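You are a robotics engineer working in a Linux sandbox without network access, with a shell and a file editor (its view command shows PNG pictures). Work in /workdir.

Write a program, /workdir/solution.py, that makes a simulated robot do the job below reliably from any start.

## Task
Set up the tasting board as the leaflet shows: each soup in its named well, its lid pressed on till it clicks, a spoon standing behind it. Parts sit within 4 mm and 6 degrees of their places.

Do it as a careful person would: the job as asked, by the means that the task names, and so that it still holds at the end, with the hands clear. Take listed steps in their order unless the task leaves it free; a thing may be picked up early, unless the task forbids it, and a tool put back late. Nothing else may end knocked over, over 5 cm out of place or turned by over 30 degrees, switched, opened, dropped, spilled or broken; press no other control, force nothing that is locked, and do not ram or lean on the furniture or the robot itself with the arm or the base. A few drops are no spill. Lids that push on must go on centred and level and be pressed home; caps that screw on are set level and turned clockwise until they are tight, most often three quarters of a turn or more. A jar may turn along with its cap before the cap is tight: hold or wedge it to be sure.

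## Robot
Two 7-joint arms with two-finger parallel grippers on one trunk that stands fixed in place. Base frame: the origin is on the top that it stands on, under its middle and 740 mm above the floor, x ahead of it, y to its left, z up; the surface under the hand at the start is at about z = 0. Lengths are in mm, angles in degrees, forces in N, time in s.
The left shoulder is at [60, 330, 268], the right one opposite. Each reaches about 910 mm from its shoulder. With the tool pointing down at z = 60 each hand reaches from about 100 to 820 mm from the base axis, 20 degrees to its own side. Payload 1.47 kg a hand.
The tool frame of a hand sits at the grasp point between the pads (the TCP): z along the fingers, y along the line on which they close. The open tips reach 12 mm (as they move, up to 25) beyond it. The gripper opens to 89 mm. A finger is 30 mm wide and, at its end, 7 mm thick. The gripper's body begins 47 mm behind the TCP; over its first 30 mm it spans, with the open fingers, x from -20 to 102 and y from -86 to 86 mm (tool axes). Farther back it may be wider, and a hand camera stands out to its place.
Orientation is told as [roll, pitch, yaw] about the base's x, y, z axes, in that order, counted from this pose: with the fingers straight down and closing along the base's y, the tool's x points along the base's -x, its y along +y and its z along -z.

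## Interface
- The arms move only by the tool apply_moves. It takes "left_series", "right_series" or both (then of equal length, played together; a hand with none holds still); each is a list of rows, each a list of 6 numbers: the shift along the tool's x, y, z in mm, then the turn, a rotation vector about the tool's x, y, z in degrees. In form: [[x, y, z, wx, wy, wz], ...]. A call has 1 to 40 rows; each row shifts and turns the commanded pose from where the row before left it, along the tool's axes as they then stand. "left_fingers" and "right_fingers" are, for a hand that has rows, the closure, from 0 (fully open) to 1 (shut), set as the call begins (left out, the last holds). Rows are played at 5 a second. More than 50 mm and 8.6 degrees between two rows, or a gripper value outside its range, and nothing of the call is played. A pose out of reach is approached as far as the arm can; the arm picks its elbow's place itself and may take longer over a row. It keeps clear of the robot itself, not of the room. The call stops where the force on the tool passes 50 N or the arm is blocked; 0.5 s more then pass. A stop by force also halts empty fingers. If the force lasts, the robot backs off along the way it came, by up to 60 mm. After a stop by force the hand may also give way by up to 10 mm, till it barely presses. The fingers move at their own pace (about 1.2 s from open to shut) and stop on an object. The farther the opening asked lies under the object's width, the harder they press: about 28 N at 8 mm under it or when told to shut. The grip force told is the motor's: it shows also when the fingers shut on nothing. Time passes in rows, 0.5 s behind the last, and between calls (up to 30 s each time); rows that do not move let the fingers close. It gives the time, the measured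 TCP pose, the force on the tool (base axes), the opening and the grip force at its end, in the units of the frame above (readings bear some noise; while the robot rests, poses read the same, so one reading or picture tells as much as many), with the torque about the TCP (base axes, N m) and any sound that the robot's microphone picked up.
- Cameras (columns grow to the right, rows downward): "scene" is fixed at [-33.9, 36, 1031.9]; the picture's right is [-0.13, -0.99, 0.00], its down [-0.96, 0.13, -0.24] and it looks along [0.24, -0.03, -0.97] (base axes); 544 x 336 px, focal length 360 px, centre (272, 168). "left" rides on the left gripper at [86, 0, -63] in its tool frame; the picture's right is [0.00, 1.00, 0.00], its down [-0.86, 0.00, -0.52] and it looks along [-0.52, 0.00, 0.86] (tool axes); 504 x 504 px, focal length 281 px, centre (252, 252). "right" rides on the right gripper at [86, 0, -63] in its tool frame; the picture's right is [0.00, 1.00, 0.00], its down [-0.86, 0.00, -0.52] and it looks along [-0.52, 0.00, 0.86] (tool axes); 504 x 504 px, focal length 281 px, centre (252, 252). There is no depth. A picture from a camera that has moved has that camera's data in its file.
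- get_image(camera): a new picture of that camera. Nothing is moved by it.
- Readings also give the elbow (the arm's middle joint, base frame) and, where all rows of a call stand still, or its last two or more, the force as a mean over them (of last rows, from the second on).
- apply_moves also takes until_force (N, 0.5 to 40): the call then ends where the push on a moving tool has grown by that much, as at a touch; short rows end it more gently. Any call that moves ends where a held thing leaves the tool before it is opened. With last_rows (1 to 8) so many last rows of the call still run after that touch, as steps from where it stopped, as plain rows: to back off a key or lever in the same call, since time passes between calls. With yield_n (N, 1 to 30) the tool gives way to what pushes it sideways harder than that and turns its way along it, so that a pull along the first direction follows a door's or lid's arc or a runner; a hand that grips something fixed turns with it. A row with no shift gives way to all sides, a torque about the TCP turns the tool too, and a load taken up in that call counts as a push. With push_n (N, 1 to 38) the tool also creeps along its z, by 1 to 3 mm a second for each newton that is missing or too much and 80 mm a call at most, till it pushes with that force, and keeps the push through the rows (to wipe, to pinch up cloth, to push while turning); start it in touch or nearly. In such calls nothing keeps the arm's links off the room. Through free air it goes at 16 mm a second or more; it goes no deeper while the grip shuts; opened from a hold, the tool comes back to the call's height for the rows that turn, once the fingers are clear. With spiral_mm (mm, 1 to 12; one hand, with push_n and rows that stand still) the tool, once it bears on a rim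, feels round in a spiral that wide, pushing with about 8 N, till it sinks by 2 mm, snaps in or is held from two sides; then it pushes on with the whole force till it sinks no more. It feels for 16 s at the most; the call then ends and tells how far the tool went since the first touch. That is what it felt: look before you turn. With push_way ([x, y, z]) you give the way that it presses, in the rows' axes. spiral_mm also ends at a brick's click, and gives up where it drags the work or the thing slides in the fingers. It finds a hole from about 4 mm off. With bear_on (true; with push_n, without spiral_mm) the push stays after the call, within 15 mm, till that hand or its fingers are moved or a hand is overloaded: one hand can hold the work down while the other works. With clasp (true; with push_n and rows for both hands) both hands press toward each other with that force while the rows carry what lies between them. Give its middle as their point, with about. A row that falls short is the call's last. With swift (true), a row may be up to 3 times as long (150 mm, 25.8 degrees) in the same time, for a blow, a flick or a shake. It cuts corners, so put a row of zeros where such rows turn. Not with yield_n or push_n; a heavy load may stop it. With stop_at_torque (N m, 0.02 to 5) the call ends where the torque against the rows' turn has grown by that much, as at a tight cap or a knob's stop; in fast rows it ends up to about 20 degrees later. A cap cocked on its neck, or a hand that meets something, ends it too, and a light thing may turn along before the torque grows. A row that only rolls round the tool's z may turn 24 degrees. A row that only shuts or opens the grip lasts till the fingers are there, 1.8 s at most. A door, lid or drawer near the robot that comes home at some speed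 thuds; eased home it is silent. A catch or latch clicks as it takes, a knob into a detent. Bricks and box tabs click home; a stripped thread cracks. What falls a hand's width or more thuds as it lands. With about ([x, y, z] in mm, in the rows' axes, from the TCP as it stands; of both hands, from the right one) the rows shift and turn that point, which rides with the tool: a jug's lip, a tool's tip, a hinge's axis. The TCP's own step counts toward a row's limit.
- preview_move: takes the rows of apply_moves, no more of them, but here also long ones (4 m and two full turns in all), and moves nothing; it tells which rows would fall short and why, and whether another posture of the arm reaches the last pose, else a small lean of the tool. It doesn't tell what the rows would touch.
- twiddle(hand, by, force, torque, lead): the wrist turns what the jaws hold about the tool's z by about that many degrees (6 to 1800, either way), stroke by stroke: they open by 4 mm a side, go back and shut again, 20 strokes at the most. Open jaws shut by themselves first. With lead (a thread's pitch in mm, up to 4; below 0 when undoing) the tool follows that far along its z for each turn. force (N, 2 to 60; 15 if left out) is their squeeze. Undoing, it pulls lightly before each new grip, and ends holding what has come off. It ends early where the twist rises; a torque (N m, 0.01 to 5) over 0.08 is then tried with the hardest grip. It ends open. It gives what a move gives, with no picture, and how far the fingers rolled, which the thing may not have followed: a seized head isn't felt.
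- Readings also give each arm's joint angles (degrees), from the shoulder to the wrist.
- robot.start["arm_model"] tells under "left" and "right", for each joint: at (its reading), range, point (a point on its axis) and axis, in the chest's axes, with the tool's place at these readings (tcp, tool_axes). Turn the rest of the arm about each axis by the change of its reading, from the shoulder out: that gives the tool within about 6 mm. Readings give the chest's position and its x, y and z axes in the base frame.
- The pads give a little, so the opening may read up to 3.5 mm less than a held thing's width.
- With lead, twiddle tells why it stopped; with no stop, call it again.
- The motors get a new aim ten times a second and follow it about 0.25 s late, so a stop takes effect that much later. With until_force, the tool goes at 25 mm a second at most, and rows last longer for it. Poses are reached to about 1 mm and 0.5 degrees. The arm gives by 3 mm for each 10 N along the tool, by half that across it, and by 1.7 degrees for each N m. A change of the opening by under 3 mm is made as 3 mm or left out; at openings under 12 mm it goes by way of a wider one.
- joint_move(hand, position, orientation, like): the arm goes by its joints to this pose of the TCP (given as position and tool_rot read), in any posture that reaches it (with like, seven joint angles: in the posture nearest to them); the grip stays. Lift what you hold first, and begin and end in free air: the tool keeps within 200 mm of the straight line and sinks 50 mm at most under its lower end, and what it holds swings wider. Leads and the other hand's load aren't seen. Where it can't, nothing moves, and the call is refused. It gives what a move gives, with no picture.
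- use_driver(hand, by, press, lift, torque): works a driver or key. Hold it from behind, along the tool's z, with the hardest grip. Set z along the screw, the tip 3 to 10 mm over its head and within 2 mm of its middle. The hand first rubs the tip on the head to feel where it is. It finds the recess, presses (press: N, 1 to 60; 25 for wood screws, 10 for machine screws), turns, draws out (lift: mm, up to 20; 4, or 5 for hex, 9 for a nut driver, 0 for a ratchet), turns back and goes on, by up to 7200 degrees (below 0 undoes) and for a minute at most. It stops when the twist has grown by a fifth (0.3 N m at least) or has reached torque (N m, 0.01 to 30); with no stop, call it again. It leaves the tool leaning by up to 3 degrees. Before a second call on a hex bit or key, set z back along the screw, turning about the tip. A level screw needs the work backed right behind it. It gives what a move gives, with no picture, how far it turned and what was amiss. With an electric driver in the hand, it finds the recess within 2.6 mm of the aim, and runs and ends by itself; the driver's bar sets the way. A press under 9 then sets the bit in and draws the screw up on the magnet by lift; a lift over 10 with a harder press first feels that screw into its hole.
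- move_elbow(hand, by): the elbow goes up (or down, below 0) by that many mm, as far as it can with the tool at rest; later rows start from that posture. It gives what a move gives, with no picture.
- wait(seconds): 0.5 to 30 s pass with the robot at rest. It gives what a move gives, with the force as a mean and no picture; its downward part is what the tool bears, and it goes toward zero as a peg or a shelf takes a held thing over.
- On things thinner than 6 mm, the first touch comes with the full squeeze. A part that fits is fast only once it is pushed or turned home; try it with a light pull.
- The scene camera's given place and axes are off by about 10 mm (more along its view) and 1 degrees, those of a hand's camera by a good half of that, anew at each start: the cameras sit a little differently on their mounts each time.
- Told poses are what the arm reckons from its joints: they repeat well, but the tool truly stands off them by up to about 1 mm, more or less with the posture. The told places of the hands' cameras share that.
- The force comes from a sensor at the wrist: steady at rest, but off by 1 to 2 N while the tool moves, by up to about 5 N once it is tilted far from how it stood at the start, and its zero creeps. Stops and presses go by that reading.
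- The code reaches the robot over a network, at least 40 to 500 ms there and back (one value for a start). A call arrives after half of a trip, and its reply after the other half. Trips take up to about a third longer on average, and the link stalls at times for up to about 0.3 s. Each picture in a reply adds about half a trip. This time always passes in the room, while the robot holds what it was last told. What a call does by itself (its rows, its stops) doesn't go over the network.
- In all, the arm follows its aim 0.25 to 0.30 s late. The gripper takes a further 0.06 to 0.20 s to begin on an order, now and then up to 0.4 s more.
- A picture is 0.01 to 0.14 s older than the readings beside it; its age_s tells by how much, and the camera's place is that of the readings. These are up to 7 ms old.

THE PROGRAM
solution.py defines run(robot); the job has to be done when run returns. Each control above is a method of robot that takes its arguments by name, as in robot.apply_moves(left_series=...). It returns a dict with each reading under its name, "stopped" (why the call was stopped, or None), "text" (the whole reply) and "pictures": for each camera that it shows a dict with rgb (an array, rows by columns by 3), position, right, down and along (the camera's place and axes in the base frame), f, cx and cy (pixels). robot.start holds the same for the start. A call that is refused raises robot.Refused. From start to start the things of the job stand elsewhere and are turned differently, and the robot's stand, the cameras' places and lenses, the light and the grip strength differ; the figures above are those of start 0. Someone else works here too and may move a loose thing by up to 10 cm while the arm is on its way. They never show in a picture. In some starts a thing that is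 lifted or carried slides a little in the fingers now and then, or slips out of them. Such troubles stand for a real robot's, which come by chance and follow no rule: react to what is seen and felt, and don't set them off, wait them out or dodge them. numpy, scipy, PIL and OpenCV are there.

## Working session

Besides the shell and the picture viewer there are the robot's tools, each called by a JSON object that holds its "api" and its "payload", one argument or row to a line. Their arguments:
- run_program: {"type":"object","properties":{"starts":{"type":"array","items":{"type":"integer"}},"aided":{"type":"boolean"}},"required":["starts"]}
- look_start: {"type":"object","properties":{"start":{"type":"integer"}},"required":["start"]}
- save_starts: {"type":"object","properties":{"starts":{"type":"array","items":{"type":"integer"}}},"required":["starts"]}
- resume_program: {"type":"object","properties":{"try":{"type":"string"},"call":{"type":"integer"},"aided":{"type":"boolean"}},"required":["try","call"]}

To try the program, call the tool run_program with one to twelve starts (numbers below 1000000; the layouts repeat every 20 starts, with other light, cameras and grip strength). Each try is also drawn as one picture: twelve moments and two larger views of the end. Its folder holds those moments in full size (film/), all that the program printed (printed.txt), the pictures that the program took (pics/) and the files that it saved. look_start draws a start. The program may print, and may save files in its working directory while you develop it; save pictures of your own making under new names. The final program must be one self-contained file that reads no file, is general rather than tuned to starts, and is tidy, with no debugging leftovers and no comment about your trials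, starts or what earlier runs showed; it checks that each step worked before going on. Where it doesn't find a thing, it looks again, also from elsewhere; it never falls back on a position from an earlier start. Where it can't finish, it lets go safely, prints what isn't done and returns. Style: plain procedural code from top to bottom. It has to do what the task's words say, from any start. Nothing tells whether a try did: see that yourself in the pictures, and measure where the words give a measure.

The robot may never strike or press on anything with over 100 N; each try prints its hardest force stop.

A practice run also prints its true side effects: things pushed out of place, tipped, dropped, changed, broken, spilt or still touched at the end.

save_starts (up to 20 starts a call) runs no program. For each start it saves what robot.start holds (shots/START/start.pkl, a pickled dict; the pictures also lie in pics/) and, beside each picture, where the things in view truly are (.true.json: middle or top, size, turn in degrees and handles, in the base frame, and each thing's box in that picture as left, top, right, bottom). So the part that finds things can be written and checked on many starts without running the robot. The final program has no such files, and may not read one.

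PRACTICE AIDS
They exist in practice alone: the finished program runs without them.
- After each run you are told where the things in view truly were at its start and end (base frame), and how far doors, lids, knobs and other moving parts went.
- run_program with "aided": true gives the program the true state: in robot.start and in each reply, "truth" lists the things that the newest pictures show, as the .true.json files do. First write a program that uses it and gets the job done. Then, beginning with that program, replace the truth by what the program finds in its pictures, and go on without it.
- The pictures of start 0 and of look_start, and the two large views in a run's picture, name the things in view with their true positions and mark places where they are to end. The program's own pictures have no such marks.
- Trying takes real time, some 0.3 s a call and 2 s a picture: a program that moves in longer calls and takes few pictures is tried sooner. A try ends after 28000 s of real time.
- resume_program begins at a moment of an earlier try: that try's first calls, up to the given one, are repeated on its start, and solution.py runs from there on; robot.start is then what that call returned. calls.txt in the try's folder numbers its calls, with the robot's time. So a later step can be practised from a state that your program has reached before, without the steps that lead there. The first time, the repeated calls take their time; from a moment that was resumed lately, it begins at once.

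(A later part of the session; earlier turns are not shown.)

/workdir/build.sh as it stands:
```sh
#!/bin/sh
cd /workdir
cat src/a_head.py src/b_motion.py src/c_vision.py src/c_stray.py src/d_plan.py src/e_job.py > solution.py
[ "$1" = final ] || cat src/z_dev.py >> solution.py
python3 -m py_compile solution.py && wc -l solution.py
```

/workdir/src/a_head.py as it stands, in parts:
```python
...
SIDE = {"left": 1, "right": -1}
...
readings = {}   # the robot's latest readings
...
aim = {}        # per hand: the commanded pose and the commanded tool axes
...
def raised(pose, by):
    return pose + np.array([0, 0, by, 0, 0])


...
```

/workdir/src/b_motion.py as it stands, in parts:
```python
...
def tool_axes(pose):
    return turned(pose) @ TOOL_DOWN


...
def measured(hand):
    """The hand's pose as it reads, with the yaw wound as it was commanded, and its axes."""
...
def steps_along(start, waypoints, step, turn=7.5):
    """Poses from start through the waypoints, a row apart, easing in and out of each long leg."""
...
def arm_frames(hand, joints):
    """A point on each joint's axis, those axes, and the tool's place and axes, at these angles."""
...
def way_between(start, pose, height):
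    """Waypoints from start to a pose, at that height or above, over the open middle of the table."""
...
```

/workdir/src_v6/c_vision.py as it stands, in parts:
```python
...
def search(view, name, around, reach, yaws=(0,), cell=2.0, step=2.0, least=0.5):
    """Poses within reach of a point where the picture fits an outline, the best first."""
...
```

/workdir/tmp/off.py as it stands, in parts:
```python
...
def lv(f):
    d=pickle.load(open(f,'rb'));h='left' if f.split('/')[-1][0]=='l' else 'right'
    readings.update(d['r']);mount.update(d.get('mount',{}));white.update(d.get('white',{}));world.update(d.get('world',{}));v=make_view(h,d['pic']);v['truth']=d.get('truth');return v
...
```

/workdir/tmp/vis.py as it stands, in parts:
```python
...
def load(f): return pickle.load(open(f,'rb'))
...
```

```bash
cd /workdir && cut -c1-1500 runs/047_start45/log.txt | head -22
```

```text
   # {'pkl': '/workdir/runs/043_start45/r104.pkl', 't': 184.7, 'flip': 1} 184.7
1 l apply  [367.9, -76.9, 260.2] [0.1, -8.1, 120.1] F [-0.4, 0.2, 0.3] w 63.6 q [16, 18, 44, 93, -12, 82, 2] t 187.4 
2 l joint  [350.1, 445.4, 330.2] [0.1, 0.1, 89.9] F [-0.4, 0.0, 0.3] w 63.6 q [-40, -34, 13, 130, 7, 84, -120] t 190.9 
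   # [ 336.2 -294.3   23.1   70.   123.6] 1 {'stopped': None, 'text': 'every row is in reach', 'every row is in reach': ''}
   # every row is in reach
   # [ 336.2 -194.3   23.1   70.   123.6] 1 {'stopped': None, 'text': 'every row is in reach', 'every row is in reach': ''}
   # every row is in reach
   # [336.2 -94.3  23.1  70.  123.6] 1 {'stopped': None, 'text': 'every row is in reach', 'every row is in reach': ''}
   # every row is in reach
   # [336.    0.   23.   70.  123.6] 1 {'stopped': None, 'text': 'every row is in reach', 'every row is in reach': ''}
   # every row is in reach
   # [336 100  23   0  90] 0 {'stopped': None, 'text': 'every row is in reach', 'every row is in reach': ''}
   # every row is in reach
13 l PREVIEW left hand would fall short: row 2, 3, 4 (row 2: joint 2, 4 at its end (1 is at the shoulder); short by 52.0 mm and 13.0 degrees; no clear posture reac
   # [300.  200.   23.   70.  123.6] 3 {'stopped': None, 'text': 'left hand would fall short: row 2, 3, 4 (row 2: joint 2, 4 at its end (1 is at the shoulder); short by 52.0 mm and 13.0 degrees; no clear posture reaches the last pose from here; it does with the tool turned by [-12.0, -8.0, 0.0] degrees about the base axes)', 'left hand would fall short': 'row 2, 3, 4 (row 2: joint 2, 4 at its end (1 is at the shoulder); short by 52.0 mm and 13.0 degrees; no clear posture reaches the last pose from here; it does with the tool turned by [-12.0, -8.0, 0.0] degrees about the base axes)'}
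14 l PREVIEW left hand would fall short: row 11, 12, 13, 14, 15, 16, 17, 18, 19 (row 11: joint 2, 4 at its end (1 is at the shoulder); short by 13.0 mm and 3.0 deg
   # left hand would fall short: row 11, 12, 13, 14, 15, 16, 17, 18, 19 (row 11: joint 2, 4 at its end (1 is at the shoulder); short by 13.0 mm and 3.0 degrees; no clear posture reaches the last pose from here; it does with the tool turned by [-12.0, -8.0, 0.0] degrees about the base axes)
   # {'left': {'at': [51.66, -35.98, -18.33, 126.78, -10.66, 87.85, -142.92], 'range': [[-175.0, 175.0], [-116.0, 118.0], [-175.0, 175.0], [-3.0, 181.0], [-175.0, 175.0], [-95.0, 178.0], [-175.0, 175.0]], 'point': [[60.0, 330.0, 0.0], [60.0, 330.0, 0.0], [-46.8, 465.0, 237.1], [-8.8, 443.6, 266.4], [275.2, 247.1, 329.6], [275.2, 247.1, 329.6], [335.9, 201.3, 232.6]], 'axis': [[0.0, 0.0, -1.0], [0.7844, 0.6203, 0.0], [0.3645, -0.4609, -0.8092], [0.5867, 0.7884, -0.1848], [-0.7974, 0.6023, 0.0378], [0.6027, 0.798, 0.0], [0.0002, -0.0002, 1.0]], 'slides': [False, False, False, False, False, False, False], 'tcp': [335.8, 201.3, 82.8], 'tool_axes': [[-1.0, -0.0002, 0.0002], [-0.0002, 1.0, 0.0002], [-0.0002, 0.0002, -1.0]]}, 'right': {'at': [62.05, -21.5, -22.87, 119.05, -8.31, 81.0, -138.08], 'range': [[-175.0, 175.0], [-116.0, 118.0], [-175.0, 175.0], [-3.0, 181.0], [-175.0, 175.0], [-95.0, 178.0], [-175.0, 175.0]], 'point': [[60.0, -330.0, 0.0], [60.0, -330.0, 0.0], [9.7, -424.9, 272.6], [48.8, -394.7, 290.4], [316.8, -168.9, 312.5], [316.8, -168.9, 312.5], [373.4, -118.2, 215.5]], 'axis': [[0.0, 0.0, 1.0], [-0.8834, 0.4687, 0.0], [-0.1718, -0.3238, 0.9304], [-0.6444, 0.7513, 0.1425], [0.7348, 0.66, -0.1566], [-0.6683, 0.7439, -0.0003], [0.0001, -0.0003, -1.0]], 'slides': [False, False, False, False, False, False, False], 'tcp':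 [373.4, -118.2, 65.7], 'tool_axes': [[-1.0, -0.0002, -0.0001], [-0.0002, 1.0, -0.0003], [0.0001, -0.0003, -1.0]]}} {'at': [51.66, -35.98, -18.33, 126.78
   # mount {'left': array([ 1.1,  0.1, -7.9,  0.4,  0.5,  0.1]), 'right': array([-3.6,  3.8, -8.5, -0.2, -0.1,  0.2])} elbow-by 214.43 {'middle': array([368.1,  45.5]), 'cups': {}, 'lids': [array([ 342.9, -206.2,    7.4,    0. ,    0. ]), array([ 322.4, -308.4,    7.4,    0. ,    0. ]), array([ 181. , -286.4,    7.4,    0. ,    0. ]), array([ 231.3, -106. ,    7.4,    0. ,    0. ])], 'block': array([ 436.5, -264.8,   22. ,    0. ,    6.5]), 'spoons': [66, 22, -22, -66], 'done': [('cup', 120), ('cup', 40), ('cup', -40), ('cup', -120)], 'missed': [], 'faults': {}, 'board': array([367.6,  42.6,  22.6,   0. ,  -0.5]), 'soups': {120: 'tomato', 40: 'split pea', -40: 'corn', -120: 'black bean'}, 'leaflet': array([515.2,  30.2,   0. ,   0. ,  -4. ])}
```

```bash
cd /workdir && ./build.sh && cat tmp/off.py | head -30; cat > tmp/sw.py <<'E'
import sys; sys.path.insert(0,'.')
from off import *
import off
S=off.S if hasattr(off,'S') else None
E
cat tmp/fl3.py | head -40
```

```text
1532 solution.py
import pickle,glob,time,numpy as np,cv2
np.set_printoptions(precision=2,suppress=True,linewidth=170)
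for f in ('a_head','b_motion','c_vision','d_plan'): exec(compile(open(f'/workdir/src/{f}.py').read(),f,'exec'))
for _h in SIDE: mount[_h]=np.zeros(6);white[_h]=np.ones(3)*220
def lv(f):
    d=pickle.load(open(f,'rb'));h='left' if f.split('/')[-1][0]=='l' else 'right'
    readings.update(d['r']);mount.update(d.get('mount',{}));white.update(d.get('white',{}));world.update(d.get('world',{}));v=make_view(h,d['pic']);v['truth']=d.get('truth');return v
def truth(run):
    T={}
    for f in glob.glob(run+'/*.pkl'):
        for t in pickle.load(open(f,'rb'))['truth'] or []: T[(t['name'],tuple(t['centre']))]=t
    return list(T.values())
RUNS=[r for r in sorted(glob.glob('/workdir/runs/009_*')) if not r.endswith('25')]+['/workdir/runs/008_start15']
def draw(v,items,f=None):
    im=v['rgb'].copy();im[v['free']==0]=im[v['free']==0]*.6+[60,0,60];im=np.ascontiguousarray(im.astype(np.uint8)[...,::-1])
    for name,pose in items:
        for p in project(v,placed(pose,OUTLINES[name][1][:,:3])): cv2.circle(im,(int(round(p[0])),int(round(p[1]))),1,(0,255,255),-1)
    return im[::-1,::-1]
def sheet(ims,cols,f='/workdir/tmp/a.png',sc=1):
    ims=[cv2.resize(i,None,fx=sc,fy=sc,interpolation=cv2.INTER_AREA) for i in ims]
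    while len(ims)%cols: ims.append(ims[0]*0)
    cv2.imwrite(f,np.vstack([np.hstack(ims[r:r+cols]) for r in range(0,len(ims),cols)]))
def bake(v):
    v['told place'],v['told axes']=camera(v);v['white']=white[v['hand']].copy()
    for h in SIDE: mount[h]=np.zeros(6)
    return v
from off import *
import re
readings.update(pickle.load(open('/workdir/shots/0/start.pkl','rb')))
print(readings['arm_model']['left']['range'])
rows=[]
for r in sorted(glob.glob('/workdir/runs/03[0-9]_start*')+glob.glob('/workdir/runs/04*_start*')):
    try: L=open(r+'/log.txt').read().split('\n')
    except Exception: continue
    for l in L:
        m=re.match(r'(\d+) ([lr]) apply.* q (\[[^\]]*\])',l)
        if not m: continue
        q=np.array(eval(m[3]))
        rows.append((q[5],r[14:],m[1],m[2],q.tolist(),re.findall(r'the \w+ \w+ leant on something, up to \d+',l)))
rows.sort(key=lambda r:r[0])
seen={}
for r in rows:
    if r[0]<3 and seen.setdefault(r[1],0)<3: seen[r[1]]+=1; print(*r[1:])
print([ (t,int(sum(r[0]<t for r in rows))) for t in (-20,-15,-10,-5,0,5,10,20)],len(rows))
seen={}
for r in rows:
    if r[-1] and seen.setdefault(r[1],0)<2: seen[r[1]]+=1; print('L',*r[1:])
```

```bash
cd /workdir/tmp && cat > sw.py <<'E'
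from off import *
readings.update(pickle.load(open('/workdir/shots/0/start.pkl','rb')))
v=lv('/workdir/runs/046_start45/r185.pkl')
for h in SIDE: aim[h]=measured(h)
hand='left'
pick=np.array([336.2,-294.3,23.1,70,123.6])
way=way_between(aim[hand][0],raised(pick,70),150)
print(way)
joints=np.array(readings[hand+'_joint angles'],float)
for pose in steps_along(aim[hand][0],way,25):
    points,axes,place,tool=arm_frames(hand,joints)
    print(pose.round(),joints.round(),points[3].round(),points[4].round(), round(axes[3,2],2))
    error=np.r_[pose[:3]-place,300*Rotation.from_matrix(tool_axes(pose)@tool.T).as_rotvec()]
    joints+=np.degrees(np.linalg.lstsq(np.vstack([np.cross(axes,place-points).T,300*axes.T]),error,rcond=1e-3)[0])
E
python3 sw.py; grep -h " l apply" ../runs/04[0-3]_start*/log.txt | grep -o "q \[[^]]*\]" | awk -F'[][,]' '{if($4<-5) print}' | sort | uniq -c | sort -k1nr | head -20
```

```text
[array([ 336.2, -294.3,  150. ,   70. ,  123.6]), array([ 336.2, -294.3,   93.1,   70. ,  123.6])]
[350. 436. 328.   1.  91.] [ -40.  -34.   13.  130.    7.   83. -119.] [-24. 244. 540.] [284. 408. 578.] 0.13
[350. 413. 322.   3.  92.] [ -39.  -34.   14.  130.    8.   84. -118.] [-27. 243. 539.] [284. 403. 575.] 0.13
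[349. 390. 317.   5.  93.] [ -38.  -36.   14.  132.   11.   85. -116.] [-33. 240. 536.] [282. 391. 571.] 0.15
[349. 366. 311.   8.  94.] [ -37.  -37.   15.  133.   14.   85. -114.] [-39. 237. 533.] [280. 379. 565.] 0.16
[348. 343. 305.  10.  95.] [ -36.  -38.   16.  135.   17.   85. -111.] [-46. 234. 529.] [278. 367. 559.] 0.18
[348. 320. 300.  12.  96.] [ -35.  -40.   18.  137.   21.   85. -109.] [-53. 232. 525.] [275. 355. 553.] 0.19
[347. 297. 294.  14.  97.] [ -34.  -41.   19.  138.   24.   85. -107.] [-60. 230. 521.] [272. 342. 546.] 0.21
[347. 273. 288.  16.  98.] [ -33.  -43.   20.  140.   27.   84. -105.] [-66. 228. 517.] [269. 330. 538.] 0.23
[347. 250. 283.  19.  99.] [ -31.  -44.   21.  142.   31.   84. -102.] [-73. 227. 513.] [266. 317. 530.] 0.25
[346. 227. 277.  21. 100.] [ -30.  -45.   23.  144.   35.   83. -100.] [-80. 226. 509.] [262. 304. 521.] 0.27
[346. 204. 271.  23. 101.] [-28. -46.  24. 145.  39.  81. -98.] [-87. 226. 505.] [258. 291. 512.] 0.3
[345. 180. 266.  25. 102.] [-27. -47.  26. 147.  43.  80. -96.] [-94. 227. 501.] [254. 277. 502.] 0.33
[345. 157. 260.  27. 103.] [-25. -48.  28. 149.  47.  78. -94.] [-100.  228.  497.] [249. 263. 491.] 0.35
[344. 134. 254.  30. 104.] [-23. -49.  31. 150.  52.  75. -92.] [-106.  229.  494.] [245. 248. 480.] 0.39
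[344. 111. 249.  32. 105.] [-22. -50.  33. 151.  56.  73. -90.] [-110.  232.  491.] [240. 233. 469.] 0.42
[343.  87. 243.  34. 106.] [-20. -50.  36. 152.  61.  70. -89.] [-114.  234.  489.] [235. 218. 458.] 0.45
[343.  64. 237.  36. 107.] [-18. -50.  39. 153.  67.  66. -87.] [-117.  236.  488.] [230. 201. 446.] 0.48
[343.  41. 232.  38. 109.] [-17. -49.  43. 154.  72.  63. -86.] [-118.  239.  489.] [225. 184. 434.] 0.52
[342.  17. 226.  41. 110.] [-16. -48.  47. 154.  78.  59. -86.] [-117.  240.  490.] [220. 166. 422.] 0.55
[342.  -6. 220.  43. 111.] [-15. -47.  51. 153.  84.  55. -86.] [-114.  240.  492.] [214. 148. 410.] 0.57
[341. -29. 215.  45. 112.] [-15. -45.  56. 152.  90.  50. -86.] [-109.  239.  495.] [209. 128. 398.] 0.59
[341. -52. 209.  47. 113.] [-16. -43.  61. 150.  96.  46. -88.] [-103.  236.  498.] [204. 107. 387.] 0.6
[340. -76. 203.  49. 114.] [-18. -42.  67. 148. 103.  42. -89.] [-96. 230. 501.] [199.  86. 376.] 0.61
[340. -99. 198.  52. 115.] [-21. -40.  74. 146. 110.  39. -92.] [-88. 220. 502.] [195.  64. 366.] 0.62
[ 339. -122.  192.   54.  116.] [-25. -40.  80. 143. 117.  36. -95.] [-83. 208. 498.] [191.  42. 355.] 0.63
[ 339. -145.  186.   56.  117.] [-29. -41.  87. 140. 124.  35. -97.] [-82. 192. 490.] [187.  20. 344.] 0.66
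[ 339. -169.  181.   58.  118.] [-33. -44.  92. 136. 131.  34. -98.] [-84. 175. 477.] [182.  -2. 331.] 0.7
[ 338. -192.  175.   60.  119.] [-36. -48.  96. 133. 137.  34. -99.] [-87. 158. 461.] [177. -24. 318.] 0.73
[ 338. -215.  169.   63.  120.] [-39. -52. 100. 129. 142.  33. -99.] [-91. 143. 443.] [171. -45. 305.] 0.77
[ 337. -238.  164.   65.  121.] [-41. -56. 103. 125. 148.  31. -99.] [-94. 129. 424.] [166. -67. 291.] 0.81
[ 337. -262.  158.   67.  122.] [-43. -60. 105. 120. 153.  30. -98.] [-96. 116. 403.] [160. -89. 277.] 0.84
[ 336. -285.  152.   69.  123.] [-45. -64. 106. 115. 158.  28. -98.] [-96. 104. 382.] [ 154. -112.  262.] 0.86
[ 336. -294.  150.   70.  124.] [-47. -69. 107. 109. 162.  25. -98.] [-94.  92. 359.] [ 149. -135.  248.] 0.89
[ 336. -294.  144.   70.  124.] [-48. -71. 107. 107. 164.  23. -98.] [-92.  88. 350.] [ 147. -146.  244.] 0.9
[ 336. -294.  129.   70.  124.] [-48. -72. 108. 107. 165.  24. -98.] [-93.  87. 346.] [ 147. -146.  238.] 0.9
[ 336. -294.  114.   70.  124.] [-48. -74. 108. 106. 167.  24. -98.] [-94.  84. 334.] [ 147. -146.  223.] 0.91
[ 336. -294.   99.   70.  124.] [-48. -76. 109. 106. 170.  25. -98.] [-94.  82. 323.] [ 148. -146.  209.] 0.92
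[ 336. -294.   93.   70.  124.] [-49. -78. 110. 105. 172.  25. -99.] [-94.  80. 312.] [ 148. -146.  194.] 0.92
      3 q [-3, 11, -13, 167, -4, -34, 4]
      3 q [18, -70, -122, 160, -7, 26, -118]
      3 q [70, -44, -127, 145, 62, 40, -159]
      2 q [-26, -16, -11, 169, -7, 27, -91]
      2 q [-5, -21, -13, 173, -10, 28, -98]
      2 q [-5, -21, -14, 173, -11, 28, -98]
      2 q [-8, -1, -10, 154, 0, 27, -78]
      2 q [0, -5, -11, 158, -2, 27, -70]
      2 q [41, -100, -125, 136, -162, 7, 41]
      1 q [-1, -12, -11, 157, -4, 34, -68]
      1 q [-1, -12, -11, 157, -4, 35, -68]
      1 q [-1, -14, -20, 139, -6, 54, -35]
      1 q [-1, -15, -10, 156, -4, 39, -68]
      1 q [-11, -14, -11, 139, -3, 54, 47]
      1 q [-12, -34, -20, 154, -13, 59, 56]
      1 q [-14, -16, -13, 150, -5, 46, 49]
      1 q [-15, -4, -9, 138, -1, 46, 126]
      1 q [-16, -13, -6, 139, -2, 54, 46]
      1 q [-2, -17, -24, 150, -10, 47, -32]
      1 q [-26, -19, -11, 169, -7, 30, -90]
```

```bash
cd /workdir/tmp && cat > sw2.py <<'E'
from off import *
import re
readings.update(pickle.load(open('/workdir/shots/0/start.pkl','rb')))
rows=[]
for r in sorted(glob.glob('/workdir/runs/03[0-9]_start*')+glob.glob('/workdir/runs/04*_start*')):
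    try: L=open(r+'/log.txt').read().split('\n')
    except Exception: continue
    last={}
    for l in L:
        m=re.match(r'(\d+) ([lr]) (apply|joint).*?(\[[^\]]*\]) (\[[^\]]*\]) F.* q (\[[^\]]*\])',l)
        if not m: continue
        h='left' if m[2]=='l' else 'right'
        q=np.array(eval(m[6]),float);p=np.array(eval(m[4]))
        pts=arm_frames(h,q)[0]
        if h=='left' : rows.append((pts[3].round().tolist(),r[14:],m[1],q.tolist(),p.round().tolist(),eval(m[5]),last.get(h), re.findall(r'leant on something, up to \d+',l)))
        last[h]=pts[3].round().tolist() if m[3]=='apply' or 1 else None
print(len(rows),np.percentile([r[0][1] for r in rows],[0,.1,1,5,50,95,99,99.9,100]))
seen={}
for r in sorted(rows,key=lambda r:r[0][1]):
    if r[0][1]<190 and seen.setdefault(r[1],0)<1: seen[r[1]]+=1; print(*r)
print()
seen={}
for r in sorted(rows,key=lambda r:-r[0][1]):
    if r[0][1]>430 and seen.setdefault(r[1],0)<1: seen[r[1]]+=1; print(*r)
E
python3 sw2.py
```

```text
6312 [ 40.    47.    65.44 127.55 281.   371.   486.67 555.69 590.  ]
[109.0, 40.0, 313.0] 037_start0 764 [-90.0, -85.0, 68.0, 148.0, 69.0, 97.0, 71.0] [377.0, 359.0, 135.0] [0.0, 0.1, -49.8] [116.0, 44.0, 330.0] []
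[68.0, 47.0, 360.0] 035_start10 141 [-81.0, -70.0, 100.0, 114.0, 65.0, 72.0, 86.0] [481.0, 90.0, 35.0] [-0.2, 10.1, -86.2] [63.0, 49.0, 366.0] []
[149.0, 48.0, 304.0] 046_start45 131 [-100.0, -90.0, 47.0, 162.0, 49.0, 102.0, 72.0] [230.0, 446.0, 180.0] [0.3, -0.3, -20.8] [76.0, 52.0, 372.0] []
[94.0, 53.0, 370.0] 042_start40 99 [-88.0, -64.0, 124.0, 69.0, 40.0, 101.0, -22.0] [318.0, -126.0, 59.0] [0.3, -31.9, 119.8] [94.0, 54.0, 375.0] []
[157.0, 53.0, 316.0] 043_start52 462 [-100.0, -76.0, 117.0, 137.0, 169.0, -20.0, -60.0] [376.0, 511.0, 92.0] [0.1, 70.0, -103.3] [161.0, 54.0, 316.0] ['leant on something, up to 8']
[9.0, 54.0, 368.0] 030_start7 254 [111.0, 72.0, -101.0, 107.0, -110.0, -94.0, 176.0] [275.0, -23.0, 177.0] [0.3, 0.2, 174.7] [15.0, 55.0, 373.0] []
[-12.0, 69.0, 392.0] 042_start42 332 [-68.0, -57.0, 144.0, 156.0, 2.0, -80.0, 35.0] [200.0, -90.0, 26.0] [0.0, 59.8, 110.9] [-18.0, 76.0, 402.0] []
[122.0, 70.0, 398.0] 043_start53 244 [-94.0, -58.0, 124.0, 78.0, 49.0, 69.0, -64.0] [472.0, -162.0, 79.0] [0.1, 0.3, 90.5] [122.0, 72.0, 403.0] []
[126.0, 71.0, 398.0] 036_start13 240 [-95.0, -58.0, 124.0, 78.0, 48.0, 69.0, -64.0] [473.0, -160.0, 78.0] [0.2, -0.1, 90.8] [126.0, 73.0, 403.0] []
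[126.0, 71.0, 398.0] 040_start33 212 [-95.0, -58.0, 124.0, 77.0, 48.0, 70.0, -64.0] [472.0, -162.0, 77.0] [0.3, 0.0, 90.7] [126.0, 73.0, 403.0] []
[16.0, 72.0, 410.0] 032_start0 127 [-70.0, -66.0, 62.0, 144.0, 54.0, 86.0, 78.0] [380.0, 286.0, 180.0] [-0.2, 0.2, -63.1] [-51.0, 251.0, 533.0] []
[126.0, 75.0, 406.0] 040_start36 159 [-94.0, -66.0, 67.0, 138.0, 57.0, 86.0, 78.0] [414.0, 390.0, 181.0] [0.1, 0.1, -45.5] [43.0, 135.0, 492.0] []
[190.0, 77.0, 357.0] 030_start8 443 [-109.0, -79.0, 50.0, 158.0, 49.0, 93.0, 77.0] [230.0, 495.0, 180.0] [0.1, 0.0, -10.8] [118.0, 82.0, 422.0] []
[40.0, 90.0, 442.0] 030_start5 99 [-74.0, -49.0, 117.0, 107.0, 46.0, 65.0, -37.0] [368.0, -79.0, 55.0] [0.3, -7.8, 120.3] [41.0, 93.0, 447.0] []
[94.0, 93.0, 445.0] 030_start4 152 [-87.0, -48.0, 119.0, 105.0, 40.0, 73.0, -30.0] [418.0, 3.0, 58.0] [0.1, -15.9, 135.1] [91.0, 100.0, 454.0] []
[64.0, 93.0, 448.0] 040_start35 806 [-81.0, -46.0, 128.0, 93.0, 40.0, 62.0, -55.0] [367.0, -179.0, 94.0] [0.1, -0.2, 90.0] [69.0, 124.0, 482.0] []
[81.0, 95.0, 449.0] 031_start15 290 [-86.0, -45.0, 135.0, 94.0, 36.0, 57.0, -68.0] [368.0, -180.0, 68.0] [0.3, 0.0, 75.2] [82.0, 102.0, 457.0] []
[88.0, 110.0, 466.0] 037_start14 167 [-86.0, -42.0, 124.0, 109.0, 39.0, 61.0, -26.0] [419.0, -28.0, 55.0] [0.0, -8.1, 135.3] [89.0, 111.0, 467.0] []
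[-46.0, 117.0, 447.0] 033_start0 278 [-52.0, -57.0, 64.0, 142.0, 50.0, 78.0, 83.0] [373.0, 187.0, 180.0] [-0.1, -0.1, -79.4] [-42.0, 186.0, 507.0] []
[64.0, 119.0, 478.0] 037_start19 96 [-80.0, -38.0, 130.0, 110.0, 29.0, 55.0, -55.0] [368.0, -80.0, 59.0] [-0.1, -8.2, 89.9] [61.0, 128.0, 487.0] []
[67.0, 119.0, 478.0] 042_start39 96 [-81.0, -38.0, 130.0, 110.0, 29.0, 54.0, -55.0] [368.0, -79.0, 55.0] [0.1, -8.0, 90.1] [68.0, 123.0, 482.0] []
[-35.0, 125.0, 461.0] 030_start2 108 [-58.0, -58.0, 32.0, 147.0, 23.0, 94.0, -27.0] [270.0, 370.0, 261.0] [0.0, -8.0, -164.9] [-41.0, 132.0, 465.0] []
[86.0, 134.0, 490.0] 043_start49 97 [-85.0, -35.0, 126.0, 118.0, 39.0, 47.0, -27.0] [418.0, -28.0, 55.0] [0.1, 0.0, 135.0] [83.0, 137.0, 494.0] []
[-58.0, 139.0, 463.0] 034_start10 181 [-46.0, -44.0, 115.0, 121.0, 42.0, 66.0, -31.0] [170.0, -65.0, 29.0] [-0.1, -18.0, 105.5] [-61.0, 141.0, 463.0] []
[223.0, 145.0, 436.0] 038_start17 100 [42.0, 47.0, 33.0, 47.0, -21.0, 115.0, 6.0] [368.0, -128.0, 260.0] [0.0, -24.1, 119.8] [245.0, 160.0, 427.0] []
[223.0, 145.0, 436.0] 043_start50 103 [42.0, 47.0, 33.0, 47.0, -21.0, 115.0, 6.0] [369.0, -127.0, 260.0] [0.0, -24.2, 120.0] [243.0, 161.0, 432.0] []
[220.0, 147.0, 440.0] 040_start37 101 [42.0, 46.0, 33.0, 47.0, -21.0, 115.0, 6.0] [368.0, -128.0, 260.0] [0.0, -23.9, 120.2] [245.0, 160.0, 427.0] []
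[70.0, 147.0, 502.0] 043_start46 197 [-78.0, -33.0, 114.0, 129.0, 44.0, 46.0, -39.0] [419.0, 52.0, 55.0] [0.1, -0.1, 134.8] [68.0, 151.0, 506.0] []
[225.0, 149.0, 437.0] 037_start10 110 [40.0, 47.0, 38.0, 47.0, -24.0, 116.0, 8.0] [368.0, -127.0, 260.0] [-0.1, -24.0, 120.3] [255.0, 169.0, 425.0] []
[221.0, 152.0, 444.0] 040_start30 104 [41.0, 45.0, 33.0, 50.0, -20.0, 114.0, 6.0] [367.0, -125.0, 260.0] [0.1, -23.8, 119.9] [243.0, 162.0, 431.0] []
[-84.0, 162.0, 467.0] 043_start48 256 [-36.0, -45.0, 102.0, 141.0, 62.0, 51.0, -73.0] [240.0, -7.0, 26.0] [0.2, -2.0, 88.1] [-85.0, 165.0, 469.0] []
[70.0, 166.0, 516.0] 038_start9 42 [-75.0, -31.0, 96.0, 145.0, 49.0, 43.0, -17.0] [418.0, 212.0, 54.0] [0.1, 0.0, 180.0] [68.0, 167.0, 517.0] []
[40.0, 171.0, 519.0] 038_start0 79 [-67.0, -26.0, 123.0, 129.0, 34.0, 41.0, -13.0] [318.0, -48.0, 56.0] [0.0, 0.0, 135.4] [41.0, 172.0, 519.0] []
[-119.0, 176.0, 449.0] 040_start32 23 [-29.0, -56.0, 66.0, 150.0, 53.0, 72.0, -8.0] [299.0, 118.0, 140.0] [-0.2, 0.2, 172.6] [-56.0, 227.0, 522.0] []
[263.0, 176.0, 422.0] 041_start35 33 [31.0, 50.0, 31.0, 80.0, -28.0, 58.0, -22.0] [448.0, -184.0, 55.0] [-0.1, 0.0, 90.2] [261.0, 178.0, 426.0] []
[227.0, 179.0, 463.0] 042_start35 98 [36.0, 40.0, 28.0, 96.0, -23.0, 50.0, -32.0] [368.0, -179.0, 55.0] [-0.1, 0.1, 75.2] [224.0, 181.0, 466.0] []
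[-118.0, 181.0, 453.0] 036_start12 23 [-28.0, -55.0, 66.0, 150.0, 52.0, 71.0, -8.0] [297.0, 117.0, 140.0] [-0.2, 0.2, 172.1] [-56.0, 227.0, 522.0] []
[235.0, 181.0, 457.0] 042_start38 105 [36.0, 41.0, 20.0, 89.0, -14.0, 61.0, 15.0] [420.0, -129.0, 59.0] [0.2, -8.1, 135.1] [232.0, 187.0, 465.0] []
[237.0, 183.0, 457.0] 037_start18 129 [35.0, 41.0, 21.0, 90.0, -14.0, 60.0, 15.0] [418.0, -127.0, 56.0] [0.2, -8.0, 135.1] [234.0, 185.0, 461.0] []
[227.0, 184.0, 466.0] 038_start15 99 [35.0, 39.0, 28.0, 96.0, -23.0, 51.0, -32.0] [368.0, -177.0, 59.0] [-0.1, 0.0, 74.8] [220.0, 187.0, 474.0] []
[-55.0, 185.0, 501.0] 040_start34 22 [-36.0, -41.0, 70.0, 144.0, 44.0, 61.0, -1.0] [348.0, 115.0, 140.0] [-0.2, 0.2, 176.3] [5.0, 247.0, 549.0] []
[222.0, 186.0, 472.0] 036_start7 313 [32.0, 39.0, 44.0, 98.0, -21.0, 86.0, 17.0] [222.0, -85.0, 87.0] [0.2, -31.1, 112.0] [210.0, 196.0, 487.0] []
[-52.0, 188.0, 504.0] 036_start8 22 [-36.0, -40.0, 70.0, 144.0, 43.0, 60.0, 0.0] [349.0, 115.0, 139.0] [-0.1, 0.0, 176.6] [14.0, 252.0, 551.0] []
[-52.0, 188.0, 504.0] 037_start16 22 [-36.0, -40.0, 70.0, 144.0, 44.0, 61.0, -1.0] [348.0, 114.0, 139.0] [-0.1, 0.1, 176.7] [14.0, 251.0, 551.0] []
[-52.0, 188.0, 504.0] 038_start14 23 [-36.0, -40.0, 69.0, 144.0, 43.0, 60.0, 0.0] [349.0, 116.0, 140.0] [-0.1, 0.2, 176.6] [14.0, 252.0, 551.0] []
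[-52.0, 188.0, 504.0] 038_start6 23 [-36.0, -40.0, 70.0, 144.0, 44.0, 61.0, -1.0] [348.0, 113.0, 139.0] [-0.1, 0.1, 176.4] [10.0, 250.0, 550.0] []

[165.0, 590.0, 368.0] 043_start52 476 [-78.0, 74.0, 112.0, 130.0, 116.0, -95.0, -176.0] [372.0, 404.0, 189.0] [-0.1, 1.4, 127.6] [108.0, 310.0, 561.0] []
[-32.0, 555.0, 440.0] 030_start2 59 [63.0, -64.0, -23.0, 180.0, -19.0, 70.0, 33.0] [158.0, 215.0, 102.0] [0.0, -7.5, 151.1] [-30.0, 553.0, 444.0] ['leant on something, up to 29']
[-85.0, 552.0, 404.0] 046_start45 84 [49.0, -70.0, -43.0, 161.0, -19.0, 66.0, -52.0] [305.0, 244.0, 229.0] [-0.5, 26.4, 96.9] [-83.0, 550.0, 409.0] []
[31.0, 530.0, 487.0] 030_start8 143 [72.0, -50.0, -40.0, 170.0, -30.0, 73.0, 17.0] [196.0, 238.0, 100.0] [0.0, -16.1, 134.9] [98.0, 243.0, 550.0] []
[133.0, 505.0, 498.0] 037_start19 84 [-79.0, 46.0, 134.0, 167.0, -39.0, 64.0, 0.0] [184.0, 149.0, 100.0] [0.0, -8.4, 90.1] [61.0, 179.0, 524.0] []
[133.0, 505.0, 498.0] 042_start39 83 [-79.0, 46.0, 134.0, 167.0, -39.0, 64.0, -1.0] [185.0, 150.0, 99.0] [0.1, -8.1, 90.1] [65.0, 183.0, 527.0] []
[71.0, 496.0, 515.0] 037_start14 1 [79.0, -39.0, -54.0, 130.0, -31.0, 77.0, -140.0] [425.0, 254.0, 260.0] [0.0, -0.3, 0.1] None []
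[72.0, 491.0, 518.0] 038_start14 1 [79.0, -38.0, -54.0, 130.0, -31.0, 77.0, -140.0] [426.0, 254.0, 260.0] [0.0, -0.3, 0.1] None []
[159.0, 462.0, 516.0] 038_start9 52 [-67.0, 26.0, 48.0, 127.0, -31.0, 39.0, -43.0] [501.0, 487.0, 45.0] [0.1, -0.1, 134.9] [153.0, 455.0, 522.0] []
[-36.0, 460.0, 518.0] 031_start15 121 [55.0, -43.0, 5.0, 181.0, -44.0, 18.0, 69.0] [224.0, 88.0, 117.0] [-0.9, 31.9, 150.7] [-39.0, 458.0, 518.0] ['leant on something, up to 38']
[46.0, 460.0, 535.0] 032_start0 255 [-106.0, 35.0, 155.0, 156.0, -69.0, 100.0, 133.0] [370.0, 327.0, 261.0] [-0.4, 65.1, -121.0] [80.0, 367.0, 563.0] []
[-10.0, 457.0, 528.0] 042_start44 176 [56.0, -39.0, -14.0, 166.0, -11.0, 53.0, -116.0] [246.0, 156.0, 135.0] [-0.1, 0.0, 12.0] [-47.0, 419.0, 531.0] []
[124.0, 449.0, 533.0] 037_start0 751 [-68.0, 17.0, 16.0, 160.0, 84.0, 66.0, -176.0] [364.0, 376.0, 44.0] [-0.4, 70.0, 137.4] [124.0, 448.0, 533.0] ['leant on something, up to 15']
[160.0, 447.0, 523.0] 043_start49 53 [-63.0, 23.0, 43.0, 128.0, -26.0, 38.0, -61.0] [501.0, 486.0, 46.0] [0.2, 0.1, 120.0] [156.0, 444.0, 525.0] []
[-114.0, 442.0, 482.0] 030_start7 2204 [34.0, -54.0, 5.0, 166.0, 4.0, 68.0, -129.0] [230.0, 193.0, 180.0] [-0.1, -0.4, 15.8] [-156.0, 372.0, 469.0] []
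[218.0, 441.0, 495.0] 040_start36 74 [-42.0, 31.0, 26.0, 111.0, -19.0, 43.0, -80.0] [576.0, 494.0, 45.0] [0.1, 0.1, 104.9] [215.0, 438.0, 498.0] []
[219.0, 433.0, 497.0] 037_start16 70 [-39.0, 30.0, 23.0, 111.0, -17.0, 42.0, -96.0] [576.0, 493.0, 45.0] [-0.1, -0.1, 89.9] [217.0, 429.0, 501.0] []
[-77.0, 432.0, 512.0] 036_start8 46 [39.0, -45.0, 8.0, 162.0, 6.0, 63.0, -130.0] [230.0, 148.0, 180.0] [-0.2, -0.2, 8.0] [-120.0, 380.0, 500.0] []
```

```bash
cd /workdir/tmp && cat > sw3.py <<'E'
from off import *
import re
readings.update(pickle.load(open('/workdir/shots/0/start.pkl','rb')))
def d(h,q):
    pts=arm_frames(h,np.array(q,float))[0]
    f=np.linspace(pts[3],pts[4],8)
    e=np.hypot(f[:,0],np.maximum(f[:,2]-268,0))+np.maximum(np.abs(f[:,1])-200,0)
    return e.min().round(),f[e.argmin()].round()
rows=[]
for r in sorted(glob.glob('/workdir/runs/03[0-9]_start*')+glob.glob('/workdir/runs/04*_start*')):
    try: L=open(r+'/log.txt').read().split('\n')
    except Exception: continue
    for l in L:
        m=re.match(r'(\d+) ([lr]) (apply|joint).*?(\[[^\]]*\]) (\[[^\]]*\]) F.* q (\[[^\]]*\])',l)
        if not m: continue
        h='left' if m[2]=='l' else 'right'
        if h=='left': rows.append((*d(h,eval(m[6])),r[14:],m[1],m[6],m[4],m[5]))
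seen={}
for r in sorted(rows,key=lambda r:r[0]):
    if r[0]<190 and seen.setdefault(r[2],0)<1: seen[r[2]]+=1; print(*r)
for q in ([-29,-41,87,140,124,35,-97],[-39,-52,100,129,142,33,-99],[-45,-64,106,115,158,28,-98],[-49,-78,110,105,172,25,-99]): print(d('left',q))
E
python3 sw3.py
```

```text
53.0 [ 38.  99. 306.] 030_start7 320 [-19, -54, 97, 153, 40, 52, -83] [236.5, 122.4, 35.2] [0.0, -30.1, 60.2]
53.0 [ 36.  94. 307.] 042_start42 332 [-68, -57, 144, 156, 2, -80, 35] [200.5, -89.8, 25.8] [0.0, 59.8, 110.9]
69.0 [ 60.  -6. 300.] 035_start10 334 [-58, -48, 133, 120, 169, 36, -136] [235.8, -252.4, 26.3] [0.0, 60.1, 106.6]
70.0 [ 36.  40. 328.] 037_start0 783 [-78, -71, 135, 81, 143, 61, -122] [205.2, -433.3, 36.6] [0.2, 70.3, 71.1]
73.0 [ 17. 160. 339.] 036_start12 37 [11, -78, 69, 166, 44, 93, -66] [129.3, 205.1, 99.6] [0.0, -24.3, 89.8]
74.0 [ 21. 159. 339.] 040_start32 37 [10, -77, 69, 166, 44, 92, -66] [130.8, 203.5, 100.1] [0.1, -24.1, 89.9]
74.0 [ 48. 150. 324.] 042_start40 72 [18, -32, 69, 166, 52, 40, 54] [130.6, 71.2, 45.2] [-0.1, 0.1, -164.8]
76.0 [ 42. 147. 331.] 038_start0 70 [16, -40, 70, 165, 55, 47, 36] [131.7, 72.7, 55.8] [-0.2, 0.0, -179.9]
77.0 [ 22. 160. 342.] 043_start52 38 [10, -77, 68, 166, 44, 92, -66] [132.2, 204.2, 100.4] [0.1, -24.2, 90.1]
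81.0 [ 78. 131. 291.] 033_start0 132 [27, -26, 58, 168, 41, 34, 62] [129.4, 72.7, 45.4] [0.1, 0.1, -164.9]
82.0 [ 82. 118. 123.] 036_start7 308 [20, 60, 48, 157, 6, -82, -43] [220.8, -86.1, 46.4] [0.5, 60.0, 112.3]
87.0 [-46. 147. 342.] 030_start8 521 [-43, -90, 40, 167, 40, 100, -1] [230.3, 294.9, 179.6] [0.1, 0.2, -146.5]
87.0 [ 67. 124. 323.] 040_start30 38 [2, -35, 78, 161, 56, 43, 30] [161.6, 59.5, 45.1] [0.1, -0.1, -179.9]
89.0 [ 69. 124. 325.] 043_start50 37 [3, -33, 77, 161, 54, 41, 31] [162.1, 57.4, 45.5] [0.0, 0.1, 179.8]
91.0 [ 52. 167. 343.] 043_start46 89 [-10, -59, 74, 166, 43, 83, -46] [146.6, 230.8, 67.6] [-0.1, -30.2, 121.2]
92.0 [ 67. 131. 332.] 032_start0 170 [6, -37, 73, 162, 59, 52, 27] [131.6, 72.8, 46.8] [-0.2, -8.0, -179.8]
93.0 [ 72. 125. 327.] 037_start10 38 [3, -33, 76, 161, 54, 41, 31] [162.0, 59.3, 45.6] [0.2, -0.2, -179.8]
96.0 [ 71. 168. 332.] 031_start15 187 [21, -32, 58, 169, 29, 38, -88] [178.3, 113.4, 53.7] [0.3, -10.1, 43.3]
104.0 [ 79. -24. 337.] 034_start10 180 [-45, -44, 115, 121, 42, 66, -31] [169.9, -65.2, 28.9] [-0.1, -18.0, 105.5]
106.0 [ 59.  76. 356.] 043_start48 256 [-36, -45, 102, 141, 62, 51, -73] [239.9, -7.0, 26.3] [0.2, -2.0, 88.1]
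107.0 [ 64. 196. 354.] 036_start2 49 [27, -47, 48, 172, 22, 68, -46] [150.5, 218.8, 81.7] [0.2, -24.0, 89.7]
108.0 [ 95. -33. 320.] 040_start35 793 [-46, -32, 122, 127, 41, 43, -42] [169.0, -124.0, 46.3] [-0.2, 0.0, 90.0]
111.0 [100. 115. 316.] 040_start33 111 [-9, -21, 84, 159, 44, 31, -40] [184.8, 46.6, 32.4] [0.1, -0.1, 105.2]
111.0 [  2. 113. 379.] 046_start45 101 [-45, -72, 68, 150, 62, 85, 75] [322.2, 158.9, 135.3] [-0.1, 0.2, -88.4]
115.0 [ 96. 166. 331.] 038_start17 70 [21, -24, 52, 168, 36, 32, -52] [179.0, 94.9, 45.7] [0.1, 0.0, 90.0]
116.0 [ 98. 166. 330.] 030_start4 102 [32, -19, 42, 168, 26, 29, -160] [166.6, 80.2, 45.0] [0.3, -0.3, -29.8]
117.0 [ 99. 172. 330.] 040_start37 71 [24, -23, 48, 169, 34, 32, -50] [178.0, 93.8, 46.6] [0.1, 0.0, 90.3]
118.0 [ 97. 110. 335.] 038_start3 71 [3, -18, 73, 157, 54, 43, 44] [116.3, 27.2, 46.1] [0.0, -16.1, -164.7]
118.0 [ 55. 132. 373.] 038_start9 34 [-25, -44, 87, 154, 63, 51, -7] [250.6, 74.0, 45.3] [0.1, 0.0, 164.9]
120.0 [ 67. 192. 368.] 038_start14 32 [-7, -55, 61, 168, 53, 70, -9] [198.0, 163.7, 80.9] [0.1, -8.0, 164.8]
121.0 [ 65. 189. 371.] 037_start14 32 [-6, -55, 61, 167, 53, 70, -8] [197.5, 163.8, 80.6] [-0.2, -8.0, 165.0]
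121.0 [115.  86. 305.] 042_start43 69 [12, -17, 64, 158, 50, 43, 48] [114.5, 26.1, 55.7] [-0.1, -16.2, -165.0]
122.0 [ 78. 194. 362.] 043_start53 88 [-9, -50, 63, 169, 29, 77, -45] [166.8, 269.9, 80.9] [0.1, -32.1, 120.0]
123.0 [ 65. 190. 373.] 040_start34 31 [-4, -53, 60, 167, 50, 68, -20] [195.6, 163.3, 79.7] [-0.2, -7.9, 150.1]
123.0 [ 59. 133. 376.] 043_start49 35 [-25, -42, 87, 154, 61, 49, -5] [250.8, 72.3, 46.0] [-0.2, 0.0, 164.9]
123.0 [ 68. 194. 370.] 043_start54 31 [-6, -54, 60, 168, 52, 69, -8] [196.6, 162.8, 80.4] [-0.1, -8.1, 165.0]
124.0 [ 78. 196. 364.] 036_start13 115 [-8, -49, 62, 169, 27, 76, -44] [167.4, 270.5, 81.1] [0.0, -32.0, 120.2]
127.0 [ 58. 201. 379.] 036_start8 29 [1, -54, 55, 168, 49, 61, -33] [220.2, 148.2, 99.3] [-0.1, 0.0, 135.0]
145.0 [ 48. 211. 392.] 030_start2 131 [-18, -56, 55, 169, 41, 64, -79] [257.6, 242.8, 99.8] [-0.2, -8.1, 105.0]
148.0 [ 84. 212. 375.] 037_start16 31 [-9, -52, 54, 170, 40, 72, -26] [191.0, 222.9, 80.4] [-0.1, -16.0, 150.1]
149.0 [ 86. 212. 375.] 040_start36 35 [-9, -51, 54, 170, 40, 72, -26] [191.1, 221.8, 80.6] [-0.1, -16.1, 149.9]
149.0 [ 93. 210. 371.] 042_start44 152 [-1, -38, 54, 170, 15, 18, -134] [344.1, 154.6, 122.8] [-0.2, -29.7, 8.9]
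152.0 [125. 212. 332.] 038_start6 53 [16, -30, 40, 174, 24, 40, -44] [212.5, 185.9, 45.8] [0.1, -8.2, 105.4]
155.0 [ 51. 200. 415.] 037_start18 71 [-17, -56, 52, 162, 44, 68, 89] [274.2, 185.5, 134.9] [0.1, 0.3, -88.9]
161.0 [157.  25. 304.] 038_start15 91 [32, 6, 41, 144, -8, 31, -26] [176.5, -47.9, 55.8] [-0.1, 0.0, 74.9]
164.0 [161.  -5. 300.] 041_start35 24 [28, 14, 47, 138, -18, 34, -1] [167.5, -81.3, 55.4] [-0.1, 0.0, 90.2]
164.0 [153.  27. 325.] 042_start35 87 [32, 1, 41, 144, -1, 36, -31] [174.9, -48.2, 80.5] [0.0, 0.0, 75.2]
168.0 [144. 211. 332.] 043_start51 87 [14, -25, 37, 172, 16, 36, -56] [236.3, 182.6, 45.6] [0.0, -7.9, 90.3]
174.0 [ 79.  66. 423.] 030_start5 99 [-74, -49, 117, 107, 46, 65, -37] [368.2, -78.8, 54.9] [0.3, -7.8, 120.3]
174.0 [165.  51. 322.] 043_start47 56 [23, -3, 46, 148, 4, 34, -40] [201.0, -18.4, 76.2] [0.1, 0.1, 75.3]
179.0 [150. 216. 334.] 036_start11 95 [21, -23, 28, 172, 9, 35, -51] [236.8, 183.7, 45.5] [0.0, -8.0, 90.1]
179.0 [150. 215. 333.] 040_start31 88 [20, -23, 29, 172, 9, 35, -51] [236.8, 182.5, 45.8] [0.0, -8.1, 89.9]
184.0 [183. 200. 289.] 030_start1 51 [20, -20, 27, 172, 19, 28, -47] [253.1, 164.1, 44.8] [0.0, -0.1, 105.1]
187.0 [184. 189. 301.] 042_start39 88 [-76, 33, 125, 170, -45, 48, 1] [183.9, 149.3, 45.8] [0.1, -8.0, 90.1]
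189.0 [186. 191. 300.] 037_start19 89 [-75, 34, 123, 170, -46, 48, 2] [185.1, 148.9, 46.1] [0.0, -8.2, 90.2]
(np.float64(154.0), array([ 72.,  94., 405.]))
(np.float64(111.0), array([ 60.,  35., 362.]))
(np.float64(66.0), array([ 13.,  12., 333.]))
(np.float64(10.0), array([ 10., -18., 260.]))
```

```bash
cd /workdir && python3 - <<'E'
import glob,re
import numpy as np
out={}
for r in sorted(glob.glob('runs/03[2-9]_start*')+glob.glob('runs/04*_start*')):
    try: L=open(r+'/log.txt').read().split('\n')
    except Exception: continue
    kind=None;sc=[]
    for l in L:
        if l.startswith('== hunt'): kind=l.split()[2];sc=[]
        if '# located' in l: sc.append(float(l.split()[-1]))
        if '# TRUE' in l and sc:
            m=re.search(r'array\(\[([^\]]*)\]\), (\d+)',l)
            if m:
                e=np.array([float(x) for x in m[1].split(',')])
                out.setdefault(kind,[]).append((sc[-1],max(sc),round(float(np.hypot(*e[:2]))),int(m[2]),r[5:]))
for k,v in out.items():
    print(k,len(v))
    for x in sorted(v)[:14]: print('  ',x)
E
```

```text
cup 25
   (0.0, 0.5, 2, 0, '033_start0')
   (0.5, 0.59, 3, 55, '032_start0')
   (0.51, 0.52, 60, 0, '042_start44')
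   (0.52, 0.53, 315, 0, '032_start0')
   (0.57, 0.58, 4, 81, '042_start44')
   (0.59, 0.64, 4, 81, '043_start46')
   (0.63, 0.63, 5, 81, '043_start46')
   (0.79, 0.87, 1, 0, '033_start0')
   (0.8, 0.8, 3, 44, '033_start0')
   (0.81, 0.82, 4, 52, '032_start0')
   (0.82, 0.82, 2, 0, '032_start0')
   (0.82, 0.93, 2, 0, '036_start8')
   (0.83, 0.86, 3, 0, '043_start46')
   (0.83, 0.93, 1, 0, '040_start35')
lid 64
   (0.0, 0.44, 138, 0, '046_start45')
   (0.0, 0.45, 132, 0, '046_start45')
   (0.25, 0.49, 166, 0, '037_start0')
   (0.32, 0.45, 104, 0, '046_start45')
   (0.33, 0.45, 104, 0, '046_start45')
   (0.4, 0.45, 139, 0, '046_start45')
   (0.4, 0.47, 282, 0, '046_start45')
   (0.53, 0.56, 8, 0, '037_start0')
   (0.53, 0.57, 6, 0, '037_start0')
   (0.53, 0.57, 8, 0, '037_start0')
   (0.53, 0.58, 8, 0, '037_start0')
   (0.53, 0.58, 9, 0, '037_start0')
   (0.54, 0.57, 4, 0, '037_start0')
   (0.54, 0.58, 6, 0, '037_start0')
spoon 25
   (0.86, 0.9, 1, 90, '035_start10')
   (0.87, 0.88, 2, 90, '035_start10')
   (0.88, 0.89, 2, 90, '035_start10')
   (0.99, 0.99, 1, 90, '042_start42')
   (0.99, 1.01, 1, 90, '042_start42')
   (0.99, 1.02, 1, 90, '042_start42')
   (0.99, 1.02, 2, 90, '036_start7')
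   (1.0, 1.02, 0, 90, '035_start10')
   (1.0, 1.02, 1, 90, '035_start10')
   (1.0, 1.02, 1, 90, '036_start7')
   (1.0, 1.02, 2, 90, '035_start10')
   (1.0, 1.02, 2, 90, '035_start10')
   (1.0, 1.02, 2, 90, '035_start10')
   (1.01, 1.01, 2, 90, '035_start10')
```

```bash
cd /workdir && python3 - <<'E'
import glob,re
import numpy as np
out={}
for r in sorted(glob.glob('runs/03[2-9]_start*')+glob.glob('runs/04*_start*')):
    try: L=open(r+'/log.txt').read().split('\n')
    except Exception: continue
    kind=None;sc=[]
    for l in L:
        if l.startswith('== hunt'): kind=l.split()[2];sc=[]
        if '# located' in l: sc.append(float(l.split()[-1]))
        if '# TRUE' in l and sc and kind=='lid':
            m=re.search(r'array\(\[([^\]]*)\]\), (\d+)',l)
            if m:
                e=np.array([float(x) for x in m[1].split(',')])
                out.setdefault(kind,[]).append((sc[-1],round(float(np.hypot(*e[:2]))),int(m[2]),r[5:]))
print(*sorted(out['lid'])[14:40],sep='\n')
E
grep -n "located\|TRUE\|==" runs/046_start45/log.txt | sed -n 1,50p | cut -c1-150
```

```text
(0.59, 1, 76, '037_start0')
(0.59, 1, 76, '037_start0')
(0.6, 0, 76, '037_start0')
(0.6, 0, 76, '037_start0')
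(0.65, 0, 40, '034_start10')
(0.69, 1, 41, '034_start10')
(0.75, 1, 40, '040_start36')
(0.77, 2, 11, '043_start52')
(0.78, 2, 12, '043_start52')
(0.79, 2, 12, '043_start52')
(0.81, 1, 0, '043_start50')
(0.81, 1, 16, '034_start10')
(0.81, 2, 10, '044_start52')
(0.81, 2, 11, '044_start52')
(0.82, 1, 0, '037_start0')
(0.82, 2, 11, '043_start52')
(0.83, 1, 0, '034_start10')
(0.83, 1, 10, '038_start0')
(0.85, 1, 0, '042_start44')
(0.87, 1, 0, '037_start19')
(0.87, 1, 0, '046_start45')
(0.88, 1, 0, '046_start45')
(0.9, 0, 0, '040_start36')
(0.9, 1, 0, '042_start43')
(0.91, 2, 0, '045_start52')
(0.92, 1, 0, '034_start10')
10:== put_aside right
18:== hunt lid 120
30:   # located [ 323.3 -385.    12.   179.  -150.7] 1.01
39:   # located [ 323.2 -384.9   10.7  179.   172. ] 0.95
40:   # TRUE [(array([-0.2, -0.1, -1.7]), 180)]
41:== lift_fallen lid 120
57:== put_aside right
64:== hunt lid 120
76:   # located [ 322.7 -387.7    7.8    1.   -66.5] 0.92
85:   # located [ 322.3 -387.9    7.3    0.9   38.3] 0.88
86:   # TRUE [(array([-0.3,  0.9,  1.7]), 0)]
97:== put_aside left
103:== hunt lid 40
117:   # located [321.5 158.6  46.9 109.   -0.2] 0.42
126:   # located [320.3 121.8  48.2  99.7  -1.7] 0.34
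135:   # located [529.7 190.7  26.4  76.8 -11.3] 0.52
144:   # located [532.2 201.4  26.6  80.8 -11.1] 0.47
153:   # located None 0
162:   # located [ 231.4 -108.3    7.9    6.    83. ] 0.69
171:   # located [ 233.2 -107.3    8.2    1.3 -130.1] 0.87
172:   # TRUE [(array([-0.2, -0.7,  0.8]), 0)]
182:== put_aside right
193:== hunt lid -40
205:   # located [ 341.4 -301.4   11.9  179.6  113.8] 1.01
214:   # located [ 341.1 -301.6   11.4  179.2  113.6] 0.94
215:   # TRUE [(array([-0.1,  0.6, -2.4]), 180)]
216:== lift_fallen lid -40
224:== hunt lid -40
233:   # located [516.5 -81.2  28.6  91.9  -3.4] 0.47
242:   # located [518.2 -64.6  25.7  94.6  -3.1] 0.46
251:   # located [308.1 -78.4  49.   72.3  -0.4] 0.45
260:   # located [324.9 -69.9  45.9 113.    0.7] 0.36
269:   # located [ 340.9 -301.6   10.8  178.7  168.4] 0.97
278:   # located [ 341.2 -301.4   11.2  179.4  121.1] 0.94
279:   # TRUE [(array([-0.2,  0.4, -2.2]), 180)]
280:== lift_fallen lid -40
293:== put_aside right
300:== hunt lid -40
314:   # located [308.5 -78.4  49.   72.1   0.4] 0.44
323:   # located [325.2 -68.8  45.4 113.2   1.1] 0.36
332:   # located [ 512.9 -139.9   28.8   92.2   -3.5] 0.47
341:   # located [ 515.3 -116.5   25.6   94.9   -3.4] 0.46
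350:   # located None 0
359:   # located [ 443.5 -322.5   17.5  152.7    8.4] 0.43
368:   # located [ 438.4 -300.9   28.3   33.8 -122.8] 0.4
369:   # TRUE [(array([-282.3,    8.5,  -16.6]), 0)]
370:== lift_fallen lid -40
380:== hunt lid -40
392:   # located [ 437.2 -203.9   26.6   51.3   24.8] 0.44
401:   # located [ 428.1 -209.5   14.1  168.5   -8.3] 0.39
```

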